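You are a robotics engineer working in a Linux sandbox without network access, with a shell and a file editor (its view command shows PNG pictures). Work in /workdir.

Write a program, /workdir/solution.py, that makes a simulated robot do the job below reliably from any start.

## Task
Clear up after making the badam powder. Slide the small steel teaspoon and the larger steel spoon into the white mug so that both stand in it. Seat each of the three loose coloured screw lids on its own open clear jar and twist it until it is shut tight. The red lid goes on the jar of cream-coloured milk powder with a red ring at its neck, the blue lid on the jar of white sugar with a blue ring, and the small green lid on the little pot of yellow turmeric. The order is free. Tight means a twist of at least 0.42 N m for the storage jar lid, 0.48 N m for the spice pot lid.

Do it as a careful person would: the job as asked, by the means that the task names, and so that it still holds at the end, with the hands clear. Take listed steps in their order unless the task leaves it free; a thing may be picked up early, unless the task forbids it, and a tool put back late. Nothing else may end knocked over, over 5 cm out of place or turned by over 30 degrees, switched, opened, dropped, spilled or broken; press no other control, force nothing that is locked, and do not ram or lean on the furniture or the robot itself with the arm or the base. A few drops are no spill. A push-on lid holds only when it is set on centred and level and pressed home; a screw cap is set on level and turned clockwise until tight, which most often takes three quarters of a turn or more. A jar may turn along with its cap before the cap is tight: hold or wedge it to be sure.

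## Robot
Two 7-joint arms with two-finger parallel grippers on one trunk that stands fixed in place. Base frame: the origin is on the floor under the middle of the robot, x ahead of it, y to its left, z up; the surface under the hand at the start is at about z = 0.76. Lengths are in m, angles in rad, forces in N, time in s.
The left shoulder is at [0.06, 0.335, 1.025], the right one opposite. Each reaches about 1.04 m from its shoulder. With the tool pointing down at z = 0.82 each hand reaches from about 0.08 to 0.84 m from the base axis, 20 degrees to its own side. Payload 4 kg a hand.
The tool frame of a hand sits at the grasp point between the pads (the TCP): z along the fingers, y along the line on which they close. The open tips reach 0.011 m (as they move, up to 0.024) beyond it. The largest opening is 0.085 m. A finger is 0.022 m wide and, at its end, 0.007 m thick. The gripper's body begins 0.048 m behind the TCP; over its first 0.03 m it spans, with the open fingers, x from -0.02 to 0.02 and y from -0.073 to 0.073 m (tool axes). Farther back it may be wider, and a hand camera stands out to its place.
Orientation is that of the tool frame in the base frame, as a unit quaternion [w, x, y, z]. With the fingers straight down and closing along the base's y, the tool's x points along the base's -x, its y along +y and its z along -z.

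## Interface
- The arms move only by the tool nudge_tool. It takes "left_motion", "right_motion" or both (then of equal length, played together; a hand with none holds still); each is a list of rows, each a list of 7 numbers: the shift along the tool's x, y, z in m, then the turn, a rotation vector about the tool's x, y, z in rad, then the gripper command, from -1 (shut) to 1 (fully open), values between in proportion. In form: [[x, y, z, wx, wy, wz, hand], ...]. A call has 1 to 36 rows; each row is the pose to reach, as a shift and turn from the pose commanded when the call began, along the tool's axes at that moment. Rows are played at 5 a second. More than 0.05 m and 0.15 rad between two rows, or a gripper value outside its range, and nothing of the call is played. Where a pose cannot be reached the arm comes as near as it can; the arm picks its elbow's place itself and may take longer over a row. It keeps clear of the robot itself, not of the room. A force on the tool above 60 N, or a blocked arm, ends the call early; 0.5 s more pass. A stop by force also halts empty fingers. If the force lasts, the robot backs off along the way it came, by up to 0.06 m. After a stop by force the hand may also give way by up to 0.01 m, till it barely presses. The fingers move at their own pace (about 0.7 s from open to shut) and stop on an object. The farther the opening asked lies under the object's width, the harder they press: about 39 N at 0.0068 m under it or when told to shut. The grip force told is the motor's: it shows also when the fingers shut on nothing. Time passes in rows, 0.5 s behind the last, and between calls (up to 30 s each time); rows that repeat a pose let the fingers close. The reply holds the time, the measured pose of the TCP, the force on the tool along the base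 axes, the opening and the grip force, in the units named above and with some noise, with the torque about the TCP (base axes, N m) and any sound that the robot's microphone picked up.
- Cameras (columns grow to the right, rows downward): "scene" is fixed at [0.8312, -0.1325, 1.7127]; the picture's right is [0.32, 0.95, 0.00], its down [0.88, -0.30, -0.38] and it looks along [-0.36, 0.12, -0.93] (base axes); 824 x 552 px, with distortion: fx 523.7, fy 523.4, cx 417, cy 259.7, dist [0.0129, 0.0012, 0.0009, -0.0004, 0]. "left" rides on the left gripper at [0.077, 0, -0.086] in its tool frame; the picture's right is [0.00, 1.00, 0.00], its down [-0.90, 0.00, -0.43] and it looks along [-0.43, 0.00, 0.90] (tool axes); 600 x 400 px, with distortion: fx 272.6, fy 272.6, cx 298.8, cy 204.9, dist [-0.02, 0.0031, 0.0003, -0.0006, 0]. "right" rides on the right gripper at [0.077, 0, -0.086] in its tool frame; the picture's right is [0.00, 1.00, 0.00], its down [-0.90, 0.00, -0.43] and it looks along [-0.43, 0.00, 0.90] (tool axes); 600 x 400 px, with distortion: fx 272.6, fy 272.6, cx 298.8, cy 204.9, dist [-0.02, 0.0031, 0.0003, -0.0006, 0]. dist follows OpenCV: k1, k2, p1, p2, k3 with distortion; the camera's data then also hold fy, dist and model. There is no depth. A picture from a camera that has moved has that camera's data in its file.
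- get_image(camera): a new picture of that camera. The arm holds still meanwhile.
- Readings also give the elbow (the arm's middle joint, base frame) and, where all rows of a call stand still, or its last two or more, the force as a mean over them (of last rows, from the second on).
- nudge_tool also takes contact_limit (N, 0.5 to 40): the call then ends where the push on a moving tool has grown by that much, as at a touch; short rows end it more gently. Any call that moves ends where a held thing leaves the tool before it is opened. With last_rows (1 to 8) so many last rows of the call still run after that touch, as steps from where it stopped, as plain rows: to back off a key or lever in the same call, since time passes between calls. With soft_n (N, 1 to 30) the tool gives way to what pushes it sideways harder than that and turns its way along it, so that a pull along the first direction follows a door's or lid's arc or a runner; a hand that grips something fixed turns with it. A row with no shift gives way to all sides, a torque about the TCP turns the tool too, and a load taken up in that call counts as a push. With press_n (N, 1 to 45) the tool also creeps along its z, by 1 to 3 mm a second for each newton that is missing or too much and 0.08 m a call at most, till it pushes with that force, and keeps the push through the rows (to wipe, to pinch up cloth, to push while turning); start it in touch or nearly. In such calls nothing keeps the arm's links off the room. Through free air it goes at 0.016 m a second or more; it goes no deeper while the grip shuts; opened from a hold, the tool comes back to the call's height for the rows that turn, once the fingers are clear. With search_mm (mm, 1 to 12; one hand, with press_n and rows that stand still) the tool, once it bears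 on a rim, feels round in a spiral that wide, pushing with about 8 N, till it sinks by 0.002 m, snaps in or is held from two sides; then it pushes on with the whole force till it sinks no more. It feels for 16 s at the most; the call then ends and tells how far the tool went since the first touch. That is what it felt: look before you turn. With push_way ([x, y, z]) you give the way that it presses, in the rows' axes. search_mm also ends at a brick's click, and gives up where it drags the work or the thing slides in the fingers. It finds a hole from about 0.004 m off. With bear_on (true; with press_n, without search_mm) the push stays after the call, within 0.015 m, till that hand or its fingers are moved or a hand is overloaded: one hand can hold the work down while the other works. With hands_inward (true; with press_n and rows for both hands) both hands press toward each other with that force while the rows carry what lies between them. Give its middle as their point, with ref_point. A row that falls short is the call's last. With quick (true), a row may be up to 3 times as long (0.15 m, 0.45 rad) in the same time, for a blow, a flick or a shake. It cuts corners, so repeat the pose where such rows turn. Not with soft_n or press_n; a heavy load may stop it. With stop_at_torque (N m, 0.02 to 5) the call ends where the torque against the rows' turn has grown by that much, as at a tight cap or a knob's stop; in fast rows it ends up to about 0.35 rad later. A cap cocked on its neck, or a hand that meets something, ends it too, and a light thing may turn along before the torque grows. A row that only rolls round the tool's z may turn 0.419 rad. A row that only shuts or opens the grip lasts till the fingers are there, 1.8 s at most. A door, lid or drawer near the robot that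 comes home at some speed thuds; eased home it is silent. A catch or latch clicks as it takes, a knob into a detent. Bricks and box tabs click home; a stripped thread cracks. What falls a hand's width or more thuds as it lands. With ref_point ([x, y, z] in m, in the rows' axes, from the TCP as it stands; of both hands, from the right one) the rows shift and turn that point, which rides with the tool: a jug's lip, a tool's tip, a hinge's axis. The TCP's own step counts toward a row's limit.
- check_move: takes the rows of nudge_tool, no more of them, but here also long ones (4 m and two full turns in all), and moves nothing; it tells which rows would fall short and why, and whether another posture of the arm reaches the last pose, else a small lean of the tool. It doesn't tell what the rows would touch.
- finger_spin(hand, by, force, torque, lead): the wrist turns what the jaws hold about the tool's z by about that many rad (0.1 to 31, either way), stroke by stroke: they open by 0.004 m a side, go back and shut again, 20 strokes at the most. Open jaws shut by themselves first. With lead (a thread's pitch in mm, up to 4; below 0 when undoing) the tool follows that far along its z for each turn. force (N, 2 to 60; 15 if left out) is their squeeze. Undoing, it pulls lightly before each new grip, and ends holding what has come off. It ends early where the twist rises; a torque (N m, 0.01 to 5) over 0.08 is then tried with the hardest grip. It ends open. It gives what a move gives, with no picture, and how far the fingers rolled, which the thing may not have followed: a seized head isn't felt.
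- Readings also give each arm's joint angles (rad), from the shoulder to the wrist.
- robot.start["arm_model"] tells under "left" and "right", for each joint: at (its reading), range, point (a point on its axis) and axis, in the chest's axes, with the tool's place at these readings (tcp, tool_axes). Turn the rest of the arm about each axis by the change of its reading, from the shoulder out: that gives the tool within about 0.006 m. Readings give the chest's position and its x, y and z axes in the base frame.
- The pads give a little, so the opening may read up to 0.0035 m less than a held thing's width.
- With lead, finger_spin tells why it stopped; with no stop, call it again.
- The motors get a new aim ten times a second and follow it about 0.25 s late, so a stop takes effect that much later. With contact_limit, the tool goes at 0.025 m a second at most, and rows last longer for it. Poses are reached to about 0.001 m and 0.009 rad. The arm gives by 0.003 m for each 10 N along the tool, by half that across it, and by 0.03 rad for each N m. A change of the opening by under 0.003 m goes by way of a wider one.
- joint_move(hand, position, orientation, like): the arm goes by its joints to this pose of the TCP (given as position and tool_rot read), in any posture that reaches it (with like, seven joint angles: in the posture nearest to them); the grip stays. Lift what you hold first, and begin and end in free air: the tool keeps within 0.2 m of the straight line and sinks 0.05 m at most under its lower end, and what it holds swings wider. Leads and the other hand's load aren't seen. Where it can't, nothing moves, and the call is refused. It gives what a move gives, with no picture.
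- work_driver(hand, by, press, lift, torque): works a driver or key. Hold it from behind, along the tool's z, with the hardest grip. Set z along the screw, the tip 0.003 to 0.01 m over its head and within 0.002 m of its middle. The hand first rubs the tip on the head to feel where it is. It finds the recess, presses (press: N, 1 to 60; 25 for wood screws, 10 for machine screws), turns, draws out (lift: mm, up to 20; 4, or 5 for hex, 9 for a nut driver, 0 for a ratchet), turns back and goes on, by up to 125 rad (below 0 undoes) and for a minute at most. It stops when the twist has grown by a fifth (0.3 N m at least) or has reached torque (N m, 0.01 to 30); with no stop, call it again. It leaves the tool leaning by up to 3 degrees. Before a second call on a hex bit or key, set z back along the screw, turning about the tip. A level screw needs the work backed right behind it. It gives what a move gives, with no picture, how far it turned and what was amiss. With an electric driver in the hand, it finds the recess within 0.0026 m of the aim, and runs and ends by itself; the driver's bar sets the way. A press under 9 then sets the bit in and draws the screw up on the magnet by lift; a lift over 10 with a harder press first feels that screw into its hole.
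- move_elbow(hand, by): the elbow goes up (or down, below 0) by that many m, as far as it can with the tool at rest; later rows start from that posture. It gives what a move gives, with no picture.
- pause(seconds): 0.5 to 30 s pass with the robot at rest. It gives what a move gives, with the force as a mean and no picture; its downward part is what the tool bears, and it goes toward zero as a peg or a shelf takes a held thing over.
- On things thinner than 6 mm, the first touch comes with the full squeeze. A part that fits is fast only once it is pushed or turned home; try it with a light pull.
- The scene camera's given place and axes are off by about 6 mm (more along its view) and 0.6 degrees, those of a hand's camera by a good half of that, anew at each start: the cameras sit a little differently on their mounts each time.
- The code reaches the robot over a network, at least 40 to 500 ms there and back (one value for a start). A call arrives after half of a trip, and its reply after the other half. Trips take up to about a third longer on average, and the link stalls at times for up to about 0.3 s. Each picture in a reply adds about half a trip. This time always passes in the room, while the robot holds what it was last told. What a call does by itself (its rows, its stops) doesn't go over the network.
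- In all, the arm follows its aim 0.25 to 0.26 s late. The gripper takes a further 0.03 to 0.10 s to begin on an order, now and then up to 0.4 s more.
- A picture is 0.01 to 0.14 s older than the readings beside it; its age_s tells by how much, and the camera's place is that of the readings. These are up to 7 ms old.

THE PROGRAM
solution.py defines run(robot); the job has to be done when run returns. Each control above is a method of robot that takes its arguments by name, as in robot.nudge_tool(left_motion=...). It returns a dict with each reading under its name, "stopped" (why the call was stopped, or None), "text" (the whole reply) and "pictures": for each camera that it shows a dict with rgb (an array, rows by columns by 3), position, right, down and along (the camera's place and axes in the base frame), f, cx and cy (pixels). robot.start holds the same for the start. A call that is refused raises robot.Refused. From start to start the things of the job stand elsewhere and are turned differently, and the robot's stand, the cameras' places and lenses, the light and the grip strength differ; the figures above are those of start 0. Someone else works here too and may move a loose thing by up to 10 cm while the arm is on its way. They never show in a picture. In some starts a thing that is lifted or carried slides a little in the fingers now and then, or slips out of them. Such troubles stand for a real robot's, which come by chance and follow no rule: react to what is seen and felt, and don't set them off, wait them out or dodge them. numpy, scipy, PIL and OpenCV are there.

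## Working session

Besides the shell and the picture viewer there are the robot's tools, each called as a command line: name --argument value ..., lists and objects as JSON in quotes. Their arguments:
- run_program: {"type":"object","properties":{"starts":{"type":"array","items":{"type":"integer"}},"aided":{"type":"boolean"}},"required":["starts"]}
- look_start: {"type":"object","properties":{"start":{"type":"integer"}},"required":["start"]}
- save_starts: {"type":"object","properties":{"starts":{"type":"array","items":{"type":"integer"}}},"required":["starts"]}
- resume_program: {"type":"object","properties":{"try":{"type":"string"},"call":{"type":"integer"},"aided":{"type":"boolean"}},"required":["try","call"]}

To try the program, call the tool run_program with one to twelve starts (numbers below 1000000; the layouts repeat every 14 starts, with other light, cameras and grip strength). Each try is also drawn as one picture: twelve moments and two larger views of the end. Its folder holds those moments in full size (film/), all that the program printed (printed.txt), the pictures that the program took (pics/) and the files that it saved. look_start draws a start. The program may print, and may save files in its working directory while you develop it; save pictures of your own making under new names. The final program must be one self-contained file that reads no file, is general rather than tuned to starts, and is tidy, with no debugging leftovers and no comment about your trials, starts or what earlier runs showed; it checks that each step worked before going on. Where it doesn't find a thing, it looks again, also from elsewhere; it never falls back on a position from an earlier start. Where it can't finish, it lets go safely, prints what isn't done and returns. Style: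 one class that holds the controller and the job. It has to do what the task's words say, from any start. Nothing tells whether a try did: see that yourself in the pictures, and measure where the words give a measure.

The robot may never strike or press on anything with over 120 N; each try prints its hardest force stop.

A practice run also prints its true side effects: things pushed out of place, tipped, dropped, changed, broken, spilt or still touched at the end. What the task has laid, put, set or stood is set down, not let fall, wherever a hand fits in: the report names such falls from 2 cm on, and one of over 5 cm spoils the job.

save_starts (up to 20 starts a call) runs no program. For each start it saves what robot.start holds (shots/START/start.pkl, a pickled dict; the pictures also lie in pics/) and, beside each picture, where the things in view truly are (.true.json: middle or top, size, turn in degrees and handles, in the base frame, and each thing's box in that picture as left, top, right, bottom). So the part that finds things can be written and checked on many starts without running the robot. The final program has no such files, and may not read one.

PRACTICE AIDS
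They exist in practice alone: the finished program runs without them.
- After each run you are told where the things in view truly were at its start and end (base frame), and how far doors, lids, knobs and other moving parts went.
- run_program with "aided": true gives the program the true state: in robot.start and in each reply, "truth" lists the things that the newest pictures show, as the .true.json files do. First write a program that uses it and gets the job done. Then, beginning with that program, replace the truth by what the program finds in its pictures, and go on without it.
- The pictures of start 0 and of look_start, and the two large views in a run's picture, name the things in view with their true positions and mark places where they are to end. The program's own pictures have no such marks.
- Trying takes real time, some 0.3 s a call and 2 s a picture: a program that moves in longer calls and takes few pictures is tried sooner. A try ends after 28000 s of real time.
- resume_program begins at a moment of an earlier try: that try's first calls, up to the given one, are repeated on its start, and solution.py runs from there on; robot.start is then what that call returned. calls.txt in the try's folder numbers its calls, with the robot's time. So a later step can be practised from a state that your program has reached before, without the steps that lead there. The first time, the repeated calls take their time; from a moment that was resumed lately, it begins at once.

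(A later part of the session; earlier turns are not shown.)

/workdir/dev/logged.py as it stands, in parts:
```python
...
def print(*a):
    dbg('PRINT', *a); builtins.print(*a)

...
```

run_program --starts '[30002,41003,52004,63005,74006,85007,96008,107009,218010,329011,440012,551013]'

```text
start 30002: the program ran to its end; ended at 906 s after 452 calls; force stops 0; side effects: none; picture: runs/044_start30002/film.png
truly, at the start (base frame, m): teaspoon middle [0.587, -0.018, 0.767], turned -84.0 degrees; mug top [0.878, 0.071, 0.767], turned 170.0 degrees; spoon middle [0.484, 0.117, 0.769], turned -168.0 degrees; storage jar middle [0.67, 0.0, 0.821], turned -90.0 degrees; storage jar middle [0.68, 0.2, 0.821], turned -90.0 degrees; spice pot middle [0.645, -0.185, 0.804], turned 155.0 degrees; storage jar lid middle [0.5, -0.12, 0.767], turned -90.0 degrees; spice pot lid middle [0.55, -0.27, 0.767], turned -90.0 degrees; storage jar lid middle [0.53, 0.3, 0.767], turned -90.0 degrees; big grinder jar lid middle [0.721, -0.346, 0.78], turned -70.0 degrees
truly, at the end (base frame, m): teaspoon middle [0.381, 0.07, 0.759], turned -18.0 degrees; mug top [0.878, 0.071, 0.767], turned 170.0 degrees; spoon middle [0.904, 0.077, 0.843], turned -166.0 degrees; storage jar middle [0.667, 0.004, 0.821], turned -90.0 degrees; storage jar middle [0.679, 0.199, 0.821], turned -92.0 degrees; spice pot middle [0.648, -0.177, 0.804], turned 151.0 degrees
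truly, parts that move: kitchen scale tare button slides from 0 (shut) to 2 (open) mm: -0 at the start, -0 to -0 on the way, -0 at the end; dial turns from 0 (shut) to 355 (open) degrees: 0 at the start, 0 to 0 on the way, 0 at the end; mixer speed dial turns from 0 (shut) to 120 (open) degrees: 0 at the start, 0 to 0 on the way, 0 at the end; mixer pulse button slides from 0 (shut) to 4 (open) mm: -0 at the start, -0 to -0 on the way, -0 at the end; mixer motor coupler turns from 0 (shut) to 360 (open) degrees: -0 at the start, -0 to -0 on the way, -0 at the end
The red lid is tight: it bore a twist of 0.59 N m.
The blue lid is tight: it bore a twist of 0.58 N m.
Setback: the left hand stopped short: stopped in row 1 (left hand): the held thing left the tool; the commanded pose is now the measured one.
Setback: the left hand stopped short: stopped in row 8 (left hand): the held thing left the tool; the commanded pose is now the measured one.
Setback: the fingers missed the teaspoon.
The green lid is tight: it bore a twist of 0.71 N m.
Setback: the fingers missed the teaspoon.
Setback: the fingers missed the teaspoon.
Setback: the fingers missed the teaspoon.
Setback: the fingers missed the teaspoon.
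Setback: the fingers missed the teaspoon.
Setback: the fingers missed the teaspoon.
Setback: the fingers missed the teaspoon.
Not done: the teaspoon is not in the mug.

start 41003: the program ran to its end; ended at 543 s after 265 calls; force stops 0; side effects: none; picture: runs/044_start41003/film.png
truly, at the start (base frame, m): teaspoon middle [0.414, 0.007, 0.767], turned 23.0 degrees; mug top [0.735, 0.179, 0.767], turned -75.0 degrees; spoon middle [0.411, 0.103, 0.769], turned 176.0 degrees; storage jar middle [0.62, 0.0, 0.821], turned -90.0 degrees; storage jar middle [0.63, 0.2, 0.821], turned -90.0 degrees; spice pot middle [0.678, -0.183, 0.804], turned -56.0 degrees; spice pot lid middle [0.5, -0.27, 0.767], turned -90.0 degrees; storage jar lid middle [0.45, -0.12, 0.767], turned -90.0 degrees; big grinder jar lid middle [0.671, -0.346, 0.78], turned -70.0 degrees; storage jar lid middle [0.48, 0.3, 0.767], turned -90.0 degrees; dial middle [0.67, -0.525, 0.808], turned to 0.0 degrees (shut 0.0, open 355.0); mug middle [0.74, 0.162, 0.807], turned -75.0 degrees; kitchen timer middle [0.67, -0.525, 0.777], turned -100.0 degrees; mixer speed dial middle [0.812, -0.456, 0.832], turned to 0.0 degrees (shut 0.0, open 120.0)
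truly, at the end (base frame, m): teaspoon middle [0.748, 0.196, 0.829], turned -71.0 degrees; mug top [0.735, 0.179, 0.767], turned -75.0 degrees; spoon middle [0.754, 0.199, 0.843], turned -146.0 degrees; storage jar middle [0.623, 0.003, 0.821], turned -90.0 degrees; storage jar middle [0.628, 0.202, 0.821], turned -87.0 degrees; spice pot middle [0.682, -0.175, 0.804], turned -67.0 degrees; storage jar lid middle [0.628, 0.202, 0.879], turned 13.0 degrees; dial middle [0.67, -0.525, 0.808], turned to 0.0 degrees (shut 0.0, open 355.0)
truly, parts that move: dial turns from 0 (shut) to 355 (open) degrees: 0 at the start, 0 to 0 on the way, 0 at the end; mixer speed dial turns from 0 (shut) to 120 (open) degrees: 0 at the start, 0 to 0 on the way, 0 at the end; kitchen scale tare button slides from 0 (shut) to 2 (open) mm: -0 at the start, -0 to -0 on the way, -0 at the end; small grinder jar beater turns from 0 (shut) to 360 (open) degrees: -0 at the start, -0 to -0 on the way, -0 at the end
The red lid is tight: it bore a twist of 0.59 N m.
The blue lid is tight: it bore a twist of 0.62 N m.
The green lid is tight: it bore a twist of 0.61 N m.

start 52004: the program ran to its end; ended at 527 s after 271 calls; force stops 0; side effects: none; picture: runs/044_start52004/film.png
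truly, at the start (base frame, m): teaspoon middle [0.414, 0.218, 0.767], turned -175.0 degrees; mug top [0.838, 0.169, 0.767], turned 152.0 degrees; spoon middle [0.385, 0.051, 0.769], turned -49.0 degrees; storage jar middle [0.62, 0.0, 0.821], turned -90.0 degrees; storage jar middle [0.63, 0.2, 0.821], turned -90.0 degrees; spice pot middle [0.559, -0.173, 0.804], turned 162.0 degrees; storage jar lid middle [0.48, 0.3, 0.767], turned -90.0 degrees; storage jar lid middle [0.45, -0.12, 0.767], turned -90.0 degrees; spice pot lid middle [0.5, -0.27, 0.767], turned -90.0 degrees; mug middle [0.822, 0.177, 0.807], turned 152.0 degrees; big grinder jar lid middle [0.671, -0.346, 0.78], turned -70.0 degrees
truly, at the end (base frame, m): teaspoon middle [0.852, 0.151, 0.83], turned -172.0 degrees; mug top [0.838, 0.169, 0.767], turned 152.0 degrees; spoon middle [0.857, 0.189, 0.843], turned -148.0 degrees; storage jar middle [0.616, 0.006, 0.821], turned -101.0 degrees; storage jar middle [0.629, 0.2, 0.821], turned -97.0 degrees; spice pot middle [0.559, -0.168, 0.804], turned 160.0 degrees; spice pot lid middle [0.559, -0.168, 0.844], turned 11.0 degrees; storage jar lid middle [0.629, 0.2, 0.879], turned 2.0 degrees
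truly, parts that move: dial turns from 0 (shut) to 355 (open) degrees: 0 at the start, 0 to 0 on the way, 0 at the end; kitchen scale tare button slides from 0 (shut) to 2 (open) mm: -0 at the start, -0 to -0 on the way, -0 at the end; mixer speed dial turns from 0 (shut) to 120 (open) degrees: 0 at the start, 0 to 0 on the way, 0 at the end
The red lid is tight: it bore a twist of 0.55 N m.
The blue lid is tight: it bore a twist of 0.57 N m.
The green lid is tight: it bore a twist of 0.62 N m.

start 63005: the program ran to its end; ended at 616 s after 330 calls; force stops 0; side effects: none; picture: runs/044_start63005/film.png
truly, at the start (base frame, m): teaspoon middle [0.447, 0.034, 0.767], turned -179.0 degrees; mug top [0.93, 0.022, 0.767], turned -120.0 degrees; spoon middle [0.514, 0.182, 0.769], turned 176.0 degrees; storage jar middle [0.67, 0.0, 0.821], turned -90.0 degrees; storage jar middle [0.68, 0.2, 0.821], turned -90.0 degrees; spice pot middle [0.738, -0.188, 0.804], turned -9.0 degrees; storage jar lid middle [0.5, -0.12, 0.767], turned -90.0 degrees; storage jar lid middle [0.53, 0.3, 0.767], turned -90.0 degrees; spice pot lid middle [0.55, -0.27, 0.767], turned -90.0 degrees
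truly, at the end (base frame, m): teaspoon middle [0.952, 0.017, 0.829], turned -140.0 degrees; mug top [0.93, 0.022, 0.767], turned -120.0 degrees; spoon middle [0.956, 0.013, 0.843], turned 150.0 degrees; storage jar middle [0.667, 0.007, 0.821], turned -102.0 degrees; storage jar middle [0.677, 0.201, 0.821], turned -88.0 degrees; spice pot middle [0.74, -0.181, 0.804], turned -2.0 degrees
truly, parts that move: kitchen scale tare button slides from 0 (shut) to 2 (open) mm: -0 at the start, -0 to -0 on the way, -0 at the end; dial turns from 0 (shut) to 355 (open) degrees: 0 at the start, 0 to 0 on the way, 0 at the end; mixer speed dial turns from 0 (shut) to 120 (open) degrees: 0 at the start, 0 to 0 on the way, 0 at the end; big grinder jar lid pin slides from 0 (shut) to 3 (open) mm: -0 at the start, -0 to -0 on the way, -0 at the end; mixer pulse button slides from 0 (shut) to 4 (open) mm: -0 at the start, -0 to -0 on the way, -0 at the end; mixer motor coupler turns from 0 (shut) to 360 (open) degrees: -0 at the start, -0 to -0 on the way, -0 at the end
The red lid is tight: it bore a twist of 0.57 N m.
The blue lid is tight: it bore a twist of 0.60 N m.
Setback: the fingers missed the teaspoon.
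Setback: the left hand stopped short: stopped in row 8 (left hand): the held thing left the tool; the commanded pose is now the measured one.
The green lid is tight: it bore a twist of 0.64 N m.

start 74006: the program ran to its end; ended at 632 s after 358 calls; force stops 0; side effects: none; picture: runs/044_start74006/film.png
truly, at the start (base frame, m): teaspoon middle [0.386, -0.063, 0.767], turned -22.0 degrees; mug top [0.88, -0.057, 0.767], turned 21.0 degrees; spoon middle [0.43, 0.083, 0.769], turned 143.0 degrees; storage jar middle [0.62, -0.05, 0.821], turned -90.0 degrees; storage jar middle [0.63, 0.15, 0.821], turned -90.0 degrees; spice pot middle [0.676, -0.224, 0.804], turned -12.0 degrees; storage jar lid middle [0.48, 0.25, 0.767], turned -90.0 degrees; storage jar lid middle [0.45, -0.17, 0.767], turned -90.0 degrees; spice pot lid middle [0.5, -0.32, 0.767], turned -90.0 degrees
truly, at the end (base frame, m): teaspoon middle [0.883, -0.044, 0.826], turned -60.0 degrees; mug top [0.88, -0.057, 0.767], turned 21.0 degrees; spoon middle [0.906, -0.066, 0.843], turned 151.0 degrees; storage jar middle [0.612, -0.036, 0.821], turned -99.0 degrees; storage jar middle [0.63, 0.153, 0.821], turned -105.0 degrees; spice pot middle [0.678, -0.219, 0.804], turned -20.0 degrees
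truly, parts that move: kitchen scale tare button slides from 0 (shut) to 2 (open) mm: -0 at the start, -0 to -0 on the way, -0 at the end; big grinder jar lid pin slides from 0 (shut) to 3 (open) mm: -0 at the start, -0 to -0 on the way, -0 at the end; mixer speed dial turns from 0 (shut) to 120 (open) degrees: 0 at the start, 0 to 0 on the way, 0 at the end; mixer pulse button slides from 0 (shut) to 4 (open) mm: -0 at the start, -0 to -0 on the way, -0 at the end; dial turns from 0 (shut) to 355 (open) degrees: 0 at the start, 0 to 0 on the way, 0 at the end
The red lid is tight: it bore a twist of 0.59 N m.
The blue lid is tight: it bore a twist of 0.60 N m.
Setback: the right arm stopped on its way: stopped (right hand): the held thing left the tool; the commanded pose is now the measured one.
Setback: the right arm stopped on its way: stopped (right hand): the held thing left the tool; the commanded pose is now the measured one.
The green lid is tight: it bore a twist of 0.63 N m.

start 85007: the program ran to its end; ended at 627 s after 281 calls; force stops 0; side effects: none; picture: runs/044_start85007/film.png
truly, at the start (base frame, m): teaspoon middle [0.429, -0.019, 0.767], turned -60.0 degrees; mug top [0.981, 0.165, 0.767], turned 144.0 degrees; spoon middle [0.453, 0.14, 0.769], turned -168.0 degrees; storage jar middle [0.67, -0.05, 0.821], turned -90.0 degrees; storage jar middle [0.68, 0.15, 0.821], turned -90.0 degrees; spice pot middle [0.745, -0.233, 0.804], turned -127.0 degrees; storage jar lid middle [0.5, -0.17, 0.767], turned -90.0 degrees; storage jar lid middle [0.53, 0.25, 0.767], turned -90.0 degrees; spice pot lid middle [0.55, -0.32, 0.767], turned -90.0 degrees
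truly, at the end (base frame, m): teaspoon middle [0.998, 0.154, 0.828], turned -159.0 degrees; mug top [0.981, 0.165, 0.767], turned 144.0 degrees; spoon middle [1.007, 0.169, 0.85], turned 169.0 degrees; storage jar middle [0.666, -0.044, 0.821], turned -93.0 degrees; storage jar middle [0.683, 0.154, 0.821], turned -90.0 degrees; spice pot middle [0.747, -0.224, 0.804], turned -128.0 degrees
truly, parts that move: kitchen scale tare button slides from 0 (shut) to 2 (open) mm: -0 at the start, -0 to -0 on the way, -0 at the end; dial turns from 0 (shut) to 355 (open) degrees: 0 at the start, 0 to 0 on the way, 0 at the end; mixer speed dial turns from 0 (shut) to 120 (open) degrees: 0 at the start, 0 to 0 on the way, 0 at the end
The red lid is tight: it bore a twist of 0.62 N m.
The blue lid is tight: it bore a twist of 0.57 N m.
Setback: the left hand stopped short: stopped in row 5 (left hand): the held thing left the tool; the commanded pose is now the measured one.
The green lid is tight: it bore a twist of 0.63 N m.

start 96008: the program ran to its end; ended at 522 s after 267 calls; force stops 0; side effects: none; picture: runs/044_start96008/film.png
truly, at the start (base frame, m): teaspoon middle [0.516, 0.042, 0.767], turned -16.0 degrees; mug top [0.914, 0.176, 0.767], turned 131.0 degrees; spoon middle [0.461, 0.149, 0.769], turned 6.0 degrees; storage jar middle [0.67, 0.05, 0.821], turned -90.0 degrees; storage jar middle [0.68, 0.25, 0.821], turned -90.0 degrees; spice pot middle [0.723, -0.146, 0.804], turned 101.0 degrees; storage jar lid middle [0.53, 0.35, 0.767], turned -90.0 degrees; storage jar lid middle [0.5, -0.07, 0.767], turned -90.0 degrees; spice pot lid middle [0.55, -0.22, 0.767], turned -90.0 degrees; big grinder jar lid middle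 [0.721, -0.296, 0.78], turned -70.0 degrees
truly, at the end (base frame, m): teaspoon middle [0.923, 0.168, 0.825], turned -176.0 degrees; mug top [0.914, 0.176, 0.767], turned 131.0 degrees; spoon middle [0.944, 0.18, 0.845], turned 167.0 degrees; storage jar middle [0.667, 0.053, 0.821], turned -88.0 degrees; storage jar middle [0.681, 0.256, 0.821], turned -87.0 degrees; spice pot middle [0.725, -0.137, 0.804], turned 100.0 degrees
truly, parts that move: kitchen scale tare button slides from 0 (shut) to 2 (open) mm: -0 at the start, -0 to -0 on the way, -0 at the end; dial turns from 0 (shut) to 355 (open) degrees: 0 at the start, 0 to 0 on the way, 0 at the end; mixer speed dial turns from 0 (shut) to 120 (open) degrees: 0 at the start, 0 to 0 on the way, 0 at the end
The red lid is tight: it bore a twist of 0.60 N m.
The blue lid is tight: it bore a twist of 0.58 N m.
The green lid is tight: it bore a twist of 0.68 N m.

start 107009: the program ran to its end; ended at 600 s after 290 calls; force stops 0; side effects: none; picture: runs/044_start107009/film.png
truly, at the start (base frame, m): teaspoon middle [0.469, 0.084, 0.767], turned 107.0 degrees; mug top [0.906, 0.189, 0.767], turned 154.0 degrees; spoon middle [0.5, 0.2, 0.769], turned 0.0 degrees; storage jar middle [0.67, 0.05, 0.821], turned -90.0 degrees; storage jar middle [0.68, 0.25, 0.821], turned -90.0 degrees; spice pot middle [0.662, -0.135, 0.804], turned 25.0 degrees; storage jar lid middle [0.53, 0.35, 0.767], turned -90.0 degrees; storage jar lid middle [0.5, -0.07, 0.767], turned -90.0 degrees; spice pot lid middle [0.55, -0.22, 0.767], turned -90.0 degrees; big grinder jar lid middle [0.721, -0.296, 0.78], turned -70.0 degrees
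truly, at the end (base frame, m): teaspoon middle [0.922, 0.174, 0.83], turned 175.0 degrees; mug top [0.906, 0.189, 0.767], turned 154.0 degrees; spoon middle [0.935, 0.192, 0.844], turned 167.0 degrees; storage jar middle [0.672, 0.055, 0.821], turned -87.0 degrees; storage jar middle [0.674, 0.251, 0.821], turned -85.0 degrees; spice pot middle [0.662, -0.13, 0.804], turned 22.0 degrees
truly, parts that move: kitchen scale tare button slides from 0 (shut) to 2 (open) mm: -0 at the start, -0 to -0 on the way, -0 at the end; dial turns from 0 (shut) to 355 (open) degrees: 0 at the start, 0 to 0 on the way, 0 at the end; mixer speed dial turns from 0 (shut) to 120 (open) degrees: 0 at the start, 0 to 0 on the way, 0 at the end; mixer pulse button slides from 0 (shut) to 4 (open) mm: -0 at the start, -0 to -0 on the way, -0 at the end
The red lid is tight: it bore a twist of 0.61 N m.
The blue lid is tight: it bore a twist of 0.60 N m.
Setback: the fingers missed the spoon.
The green lid is tight: it bore a twist of 0.64 N m.

start 218010: the program ran to its end; ended at 566 s after 279 calls; force stops 0; side effects: none; picture: runs/044_start218010/film.png
truly, at the start (base frame, m): teaspoon middle [0.386, -0.063, 0.767], turned -22.0 degrees; mug top [0.88, -0.057, 0.767], turned 21.0 degrees; spoon middle [0.43, 0.083, 0.769], turned 143.0 degrees; storage jar middle [0.62, -0.05, 0.821], turned -90.0 degrees; storage jar middle [0.63, 0.15, 0.821], turned -90.0 degrees; spice pot middle [0.676, -0.224, 0.804], turned -12.0 degrees; storage jar lid middle [0.45, -0.17, 0.767], turned -90.0 degrees; storage jar lid middle [0.48, 0.25, 0.767], turned -90.0 degrees; spice pot lid middle [0.5, -0.32, 0.767], turned -90.0 degrees
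truly, at the end (base frame, m): teaspoon middle [0.898, -0.062, 0.828], turned -143.0 degrees; mug top [0.88, -0.057, 0.767], turned 21.0 degrees; spoon middle [0.905, -0.068, 0.843], turned 145.0 degrees; storage jar middle [0.619, -0.043, 0.821], turned -98.0 degrees; storage jar middle [0.627, 0.143, 0.821], turned -89.0 degrees; spice pot middle [0.676, -0.218, 0.804], turned -14.0 degrees
truly, parts that move: kitchen scale tare button slides from 0 (shut) to 2 (open) mm: -0 at the start, -0 to -0 on the way, -0 at the end; big grinder jar lid pin slides from 0 (shut) to 3 (open) mm: -0 at the start, -0 to -0 on the way, -0 at the end; mixer speed dial turns from 0 (shut) to 120 (open) degrees: 0 at the start, 0 to 0 on the way, 0 at the end; mixer pulse button slides from 0 (shut) to 4 (open) mm: -0 at the start, -0 to -0 on the way, -0 at the end; dial turns from 0 (shut) to 355 (open) degrees: 0 at the start, 0 to 0 on the way, 0 at the end
The red lid is tight: it bore a twist of 0.60 N m.
The blue lid is tight: it bore a twist of 0.57 N m.
The green lid is tight: it bore a twist of 0.64 N m.

start 329011: the program ran to its end; ended at 1181 s after 518 calls; force stops 1, the hardest at 67 N; side effects: teaspoon was dropped, not set down; picture: runs/044_start329011/film.png
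truly, at the start (base frame, m): teaspoon middle [0.414, 0.007, 0.767], turned 23.0 degrees; mug top [0.735, 0.179, 0.767], turned -75.0 degrees; spoon middle [0.411, 0.103, 0.769], turned 176.0 degrees; storage jar middle [0.62, 0.0, 0.821], turned -90.0 degrees; storage jar middle [0.63, 0.2, 0.821], turned -90.0 degrees; spice pot middle [0.678, -0.183, 0.804], turned -56.0 degrees; storage jar lid middle [0.48, 0.3, 0.767], turned -90.0 degrees; storage jar lid middle [0.45, -0.12, 0.767], turned -90.0 degrees; spice pot lid middle [0.5, -0.27, 0.767], turned -90.0 degrees; mug middle [0.74, 0.162, 0.807], turned -75.0 degrees; big grinder jar lid middle [0.671, -0.346, 0.78], turned -70.0 degrees
truly, at the end (base frame, m): teaspoon middle [0.864, -0.236, 0.768], turned 174.0 degrees; mug top [0.735, 0.179, 0.767], turned -75.0 degrees; spoon middle [0.749, 0.203, 0.843], turned -131.0 degrees; storage jar middle [0.617, 0.011, 0.821], turned -80.0 degrees; storage jar middle [0.627, 0.2, 0.821], turned -87.0 degrees; spice pot middle [0.68, -0.179, 0.804], turned -58.0 degrees; storage jar lid middle [0.627, 0.2, 0.879], turned 13.0 degrees; dial middle [0.67, -0.525, 0.808], turned to 0.0 degrees (shut 0.0, open 355.0)
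truly, parts that move: dial turns from 0 (shut) to 355 (open) degrees: 0 at the start, 0 to 0 on the way, 0 at the end; kitchen scale tare button slides from 0 (shut) to 2 (open) mm: -0 at the start, -0 to -0 on the way, -0 at the end; mixer speed dial turns from 0 (shut) to 120 (open) degrees: 0 at the start, 0 to 0 on the way, 0 at the end; mixer pulse button slides from 0 (shut) to 4 (open) mm: -0 at the start, -0 to -0 on the way, -0 at the end; big grinder jar lid pin slides from 0 (shut) to 3 (open) mm: -0 at the start, -0 to -0 on the way, -0 at the end; mixer motor coupler turns from 0 (shut) to 360 (open) degrees: -0 at the start, -0 to -0 on the way, -0 at the end
The red lid is tight: it bore a twist of 0.59 N m.
The blue lid is tight: it bore a twist of 0.61 N m.
Setback: the right arm stopped on its way: stopped (right hand): the held thing left the tool; the commanded pose is now the measured one.
Setback: the fingers missed the teaspoon.
Setback: the right arm stopped on its way: stopped (right hand): the held thing left the tool; the commanded pose is now the measured one.
The green lid is tight: it bore a twist of 0.64 N m.
Setback: the right hand stopped short: stopped in row 7 (right hand): the held thing left the tool; the commanded pose is now the measured one.
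While clearing the hands: nudge_tool was refused: row 1 steps farther than a row can; nothing moved.
Setback: the right arm stopped on its way: stopped (right hand): the held thing left the tool; the commanded pose is now the measured one.
Setback: the teaspoon is not to be seen where it was.
Setback: the teaspoon is not to be seen where it was.
Setback: the right hand stopped short: stopped in row 6 (right hand): the force on the tool passed its limit at 67 N (the readings are from after the stop); the commanded pose is now the measured one.
Setback: the teaspoon is not to be seen where it was.
Setback: the teaspoon is not to be seen where it was.
Not done: the teaspoon is not in the mug.

start 440012: the program ran to its end; ended at 572 s after 268 calls; force stops 0; side effects: none; picture: runs/044_start440012/film.png
truly, at the start (base frame, m): teaspoon middle [0.414, 0.022, 0.767], turned 117.0 degrees; mug top [0.927, 0.244, 0.767], turned -78.0 degrees; spoon middle [0.383, 0.276, 0.769], turned 81.0 degrees; storage jar middle [0.62, 0.0, 0.821], turned -90.0 degrees; storage jar middle [0.63, 0.2, 0.821], turned -90.0 degrees; spice pot middle [0.558, -0.171, 0.804], turned 162.0 degrees; storage jar lid middle [0.48, 0.3, 0.767], turned -90.0 degrees; storage jar lid middle [0.45, -0.12, 0.767], turned -90.0 degrees; spice pot lid middle [0.5, -0.27, 0.767], turned -90.0 degrees; big grinder jar lid middle [0.671, -0.346, 0.78], turned -70.0 degrees
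truly, at the end (base frame, m): teaspoon middle [0.945, 0.233, 0.83], turned -169.0 degrees; spoon middle [0.956, 0.25, 0.845], turned 172.0 degrees; storage jar middle [0.617, 0.008, 0.821], turned -99.0 degrees; storage jar middle [0.629, 0.201, 0.821], turned -88.0 degrees; spice pot middle [0.56, -0.165, 0.804], turned 158.0 degrees; spice pot lid middle [0.56, -0.165, 0.844], turned 9.0 degrees; storage jar lid middle [0.629, 0.201, 0.879], turned 11.0 degrees; dial middle [0.67, -0.525, 0.808], turned to 0.0 degrees (shut 0.0, open 355.0)
truly, parts that move: dial turns from 0 (shut) to 355 (open) degrees: 0 at the start, 0 to 0 on the way, 0 at the end; kitchen scale tare button slides from 0 (shut) to 2 (open) mm: -0 at the start, -0 to -0 on the way, -0 at the end
The red lid is tight: it bore a twist of 0.60 N m.
The blue lid is tight: it bore a twist of 0.58 N m.
The green lid is tight: it bore a twist of 0.63 N m.

start 551013: the program ran to its end; ended at 555 s after 280 calls; force stops 0; side effects: none; picture: runs/044_start551013/film.png
truly, at the start (base frame, m): teaspoon middle [0.476, -0.055, 0.767], turned 87.0 degrees; mug top [0.859, 0.166, 0.767], turned 19.0 degrees; spoon middle [0.481, 0.276, 0.769], turned 79.0 degrees; storage jar middle [0.72, 0.05, 0.821], turned -90.0 degrees; storage jar middle [0.73, 0.25, 0.821], turned -90.0 degrees; spice pot middle [0.689, -0.115, 0.804], turned 107.0 degrees; storage jar lid middle [0.58, 0.35, 0.767], turned -90.0 degrees; storage jar lid middle [0.55, -0.07, 0.767], turned -90.0 degrees; spice pot lid middle [0.6, -0.22, 0.767], turned -90.0 degrees
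truly, at the end (base frame, m): teaspoon middle [0.876, 0.155, 0.829], turned -159.0 degrees; mug top [0.859, 0.166, 0.767], turned 19.0 degrees; spoon middle [0.887, 0.174, 0.844], turned 179.0 degrees; storage jar middle [0.722, 0.048, 0.821], turned -92.0 degrees; storage jar middle [0.73, 0.252, 0.821], turned -87.0 degrees; spice pot middle [0.69, -0.11, 0.804], turned 96.0 degrees
truly, parts that move: kitchen scale tare button slides from 0 (shut) to 2 (open) mm: -0 at the start, -0 to -0 on the way, -0 at the end; dial turns from 0 (shut) to 355 (open) degrees: 0 at the start, 0 to 0 on the way, 0 at the end
The red lid is tight: it bore a twist of 0.59 N m.
The blue lid is tight: it bore a twist of 0.59 N m.
The green lid is tight: it bore a twist of 0.71 N m.
```

View /workdir/runs/044_start329011/film.png

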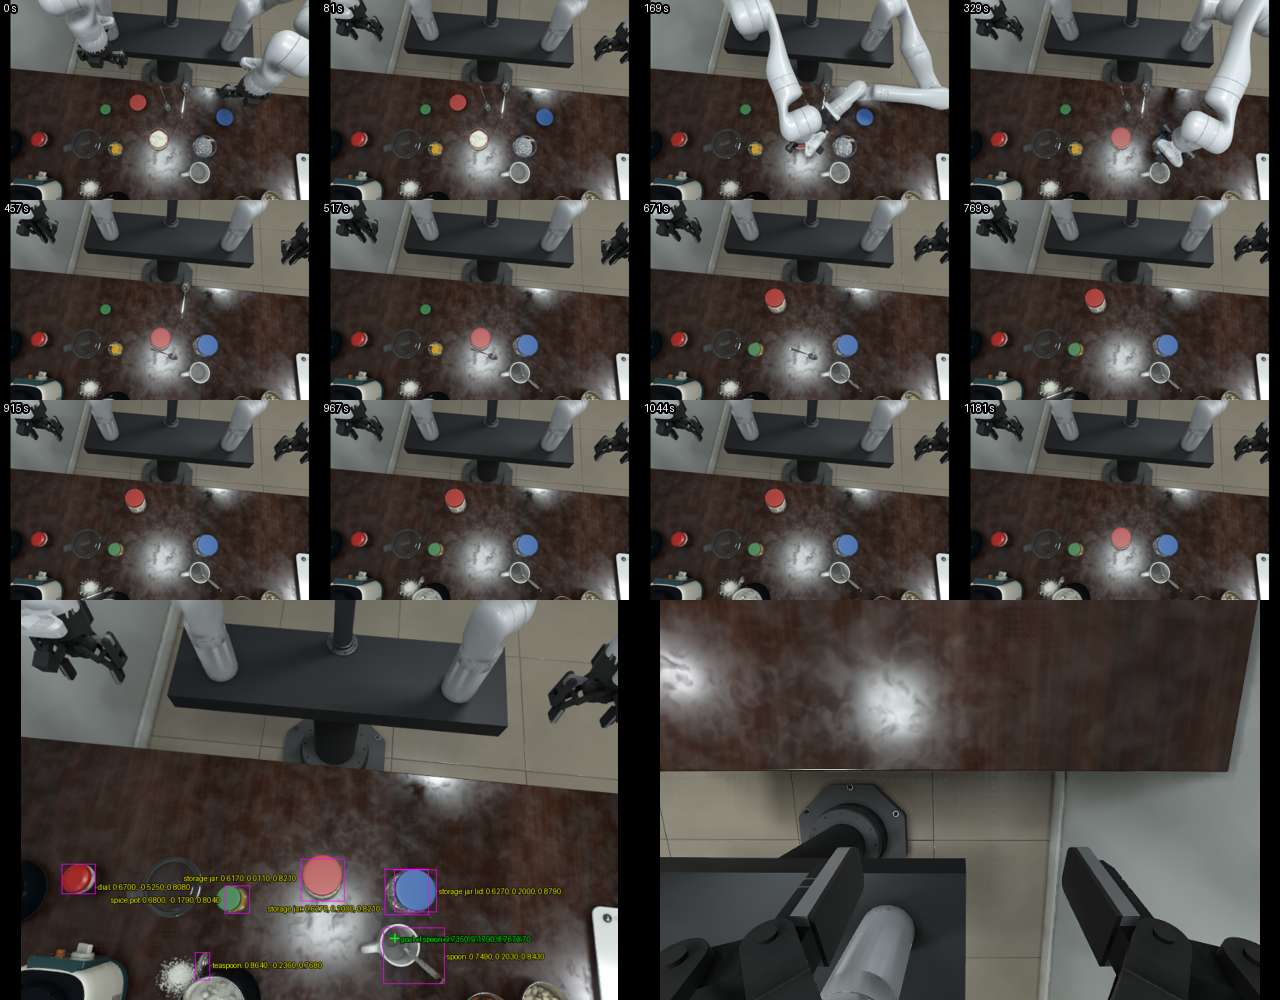

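```bash
cd /workdir; cat > dev/calls.py <<'E'
"""usage: calls.py RUN_DIR first last : the calls of a try with their durations and pictures"""
import glob, sys
d = '/workdir/runs/' + sys.argv[1]
P = sorted(f.split('/')[-1][:-4] for f in glob.glob(d + '/pics/*.png'))[3:]
k = 0; out = []; last = 0
for l in map(str.split, open(d + '/calls.txt')):
    t = float(l[1]); s = f"{l[0]}{l[3][0]}({t-last:.1f})"; last = t
    if l[3] == 'get_image': s = f'{l[0]}={P[k]}@{t:.0f}'; k += 1
    if int(sys.argv[2]) <= int(l[0]) <= int(sys.argv[3]): out.append(s)
print(' '.join(out))
E
python3 dev/calls.py 044_start329011 160 520
```

```text
160n(1.4) 161=194_right@346 162n(2.5) 163=196_right@349 164n(2.2) 165n(2.1) 166n(1.9) 167n(1.0) 168n(1.2) 169n(1.2) 170n(1.2) 171n(1.0) 172n(1.4) 173n(2.5) 174j(3.5) 175n(1.5) 176j(4.7) 177=212_scene@374 178=213_scene@375 179=214_scene@381 180j(4.9) 181n(1.5) 182=217_left@387 183n(2.4) 184=219_left@390 185n(2.4) 186n(2.0) 187n(2.0) 188n(1.2) 189n(1.8) 190n(1.2) 191n(1.4) 192n(1.3) 193n(1.4) 194n(1.4) 195n(1.6) 196n(1.8) 197j(4.4) 198=234_scene@414 199=235_scene@419 200j(7.0) 201n(1.4) 202=238_right@428 203n(2.3) 204=240_right@430 205n(2.1) 206n(2.0) 207n(2.0) 208n(1.5) 209n(1.2) 210n(1.2) 211n(1.2) 212n(1.0) 213n(1.4) 214n(2.4) 215j(6.1) 216n(1.0) 217j(3.5) 218=255_scene@457 219=256_scene@458 220=257_scene@463 221j(6.4) 222n(1.4) 223=260_right@471 224n(2.5) 225=262_right@474 226n(2.4) 227n(2.0) 228n(2.0) 229n(1.5) 230n(1.7) 231n(1.2) 232n(1.2) 233n(1.0) 234n(1.4) 235n(2.5) 236j(5.5) 237=275_right@496 238n(3.1) 239n(5.7) 240n(1.5) 241n(1.4) 242n(1.3) 243n(1.2) 244j(5.2) 245=284_scene@516 246=285_scene@517 247j(6.9) 248n(1.6) 249=288_right@526 250n(2.0) 251=290_right@528 252=291_right@528 253n(1.7) 254n(1.6) 255n(2.0) 256n(2.2) 257n(2.6) 258=297_right@539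 259=298_right@539 260n(2.0) 261n(5.0) 262n(1.4) 263n(1.8) 264=304_right@550 265j(7.4) 266n(2.6) 267n(1.6) 268n(2.2) 269n(1.7) 270n(6.2) 271n(2.0) 272n(1.2) 273n(6.2) 274=315_right@581 275n(1.6) 276n(1.4) 277n(1.6) 278n(2.0) 279n(4.3) 280n(1.5) 281n(1.2) 282n(3.8) 283=324_right@599 284n(1.7) 285n(1.6) 286n(1.7) 287n(1.8) 288n(1.6) 289n(1.4) 290n(1.2) 291n(2.4) 292n(1.2) 293n(3.2) 294j(6.3) 295n(1.8) 296n(1.5) 297n(1.2) 298j(4.5) 299=341_scene@632 300=342_scene@634 301j(9.4) 302n(1.2) 303=345_left@645 304n(1.7) 305=347_left@647 306n(1.8) 307n(1.6) 308n(2.2) 309n(5.6) 310n(1.1) 311n(1.6) 312n(1.8) 313n(1.5) 314n(1.2) 315j(5.4) 316j(10.0) 317n(1.4) 318=361_right@683 319n(2.2) 320=363_right@685 321n(2.1) 322n(2.0) 323n(1.4) 324n(2.0) 325n(1.0) 326n(1.0) 327n(1.7) 328n(1.2) 329n(1.0) 330n(1.4) 331n(2.1) 332n(1.6) 333n(1.2) 334n(1.2) 335j(9.6) 336=380_scene@716 337=381_scene@721 338j(10.2) 339n(1.9) 340=384_right@733 341n(2.3) 342=386_right@736 343n(2.3) 344n(2.0) 345n(1.9) 346n(1.5) 347n(1.8) 348n(1.7) 349n(1.5) 350n(1.6) 351n(1.4) 352n(2.5) 353j(6.4) 354j(1.6) 355j(5.0) 356=403_scene@767 357n(1.8) 358=405_scene@769 359j(9.8) 360=407_left@780 361j(4.7) 362=409_left@784 363j(4.7) 364=411_scene@790 365j(7.3) 366n(1.4) 367=414_right@798 368n(2.9) 369=416_right@802 370n(2.2) 371n(1.4) 372n(1.2) 373j(6.5) 374=421_scene@813 375j(9.9) 376=423_left@824 377j(4.8) 378=425_left@829 379j(4.5) 380=427_left@833 381j(3.4) 382=429_left@837 383j(5.7) 384=431_scene@843 385j(4.3) 386n(1.4) 387=434_right@849 388n(2.8) 389=436_right@852 390n(2.3) 391n(1.4) 392n(1.2) 393j(3.9) 394=441_scene@861 395j(10.0) 396=443_left@872 397j(4.7) 398=445_left@877 399j(4.4) 400=447_left@881 401j(3.3) 402=449_left@885 403j(5.4) 404j(5.6) 405=452_right@896 406j(4.4) 407=454_right@901 408j(4.0) 409=456_right@905 410j(3.6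) 411=459_right@909 412j(5.6) 413=461_scene@915 414j(7.9) 415n(1.4) 416=464_right@925 417n(2.2) 418=466_right@927 419n(2.2) 420n(1.8) 421n(1.4) 422n(1.6) 423j(5.6) 424=472_scene@940 425=473_scene@944 426j(7.3) 427n(1.4) 428=476_right@954 429n(2.6) 430=478_right@956 431n(2.2) 432n(1.4) 433n(1.2) 434j(5.5) 435=483_scene@967 436j(10.3) 437=485_left@978 438j(4.8) 439=487_left@983 440j(4.2) 441=489_left@987 442j(3.3) 443=491_left@991 444j(5.7) 445j(5.6) 446=494_right@1002 447j(4.5) 448=496_right@1007 449j(4.3) 450=498_right@1012 451j(3.3) 452=500_right@1015 453j(5.7) 454=503_scene@1021 455j(7.1) 456n(1.4) 457=506_right@1030 458n(2.8) 459=508_right@1033 460n(2.0) 461n(1.5) 462n(1.2) 463j(5.4) 464=513_scene@1044 465j(9.0) 466=515_left@1053 467j(4.5) 468=517_left@1058 469j(4.3) 470=519_left@1062 471j(3.5) 472=521_left@1066 473j(5.4) 474j(5.6) 475=524_right@1078 476j(4.6) 477=526_right@1082 478j(4.3) 479=528_right@1087 480j(3.3) 481=530_right@1091 482j(5.3) 483j(5.6) 484n(1.2) 485=535_left@1103 486n(1.6) 487=537_left@1105 488n(1.8) 489n(1.6) 490n(1.7) 491n(5.6) 492n(1.1) 493n(1.6) 494n(1.8) 495n(1.5) 496n(1.2) 497j(4.5) 498=548_scene@1128 499j(9.5) 500=550_left@1137 501j(4.7) 502=552_left@1142 503j(4.1) 504=554_left@1147 505j(3.3) 506=556_left@1150 507j(5.4) 508j(5.7) 509=559_right@1162 510j(4.8) 511=561_right@1167 512j(4.3) 513=563_right@1172 514j(3.6) 515=565_right@1175 516j(5.5)
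```

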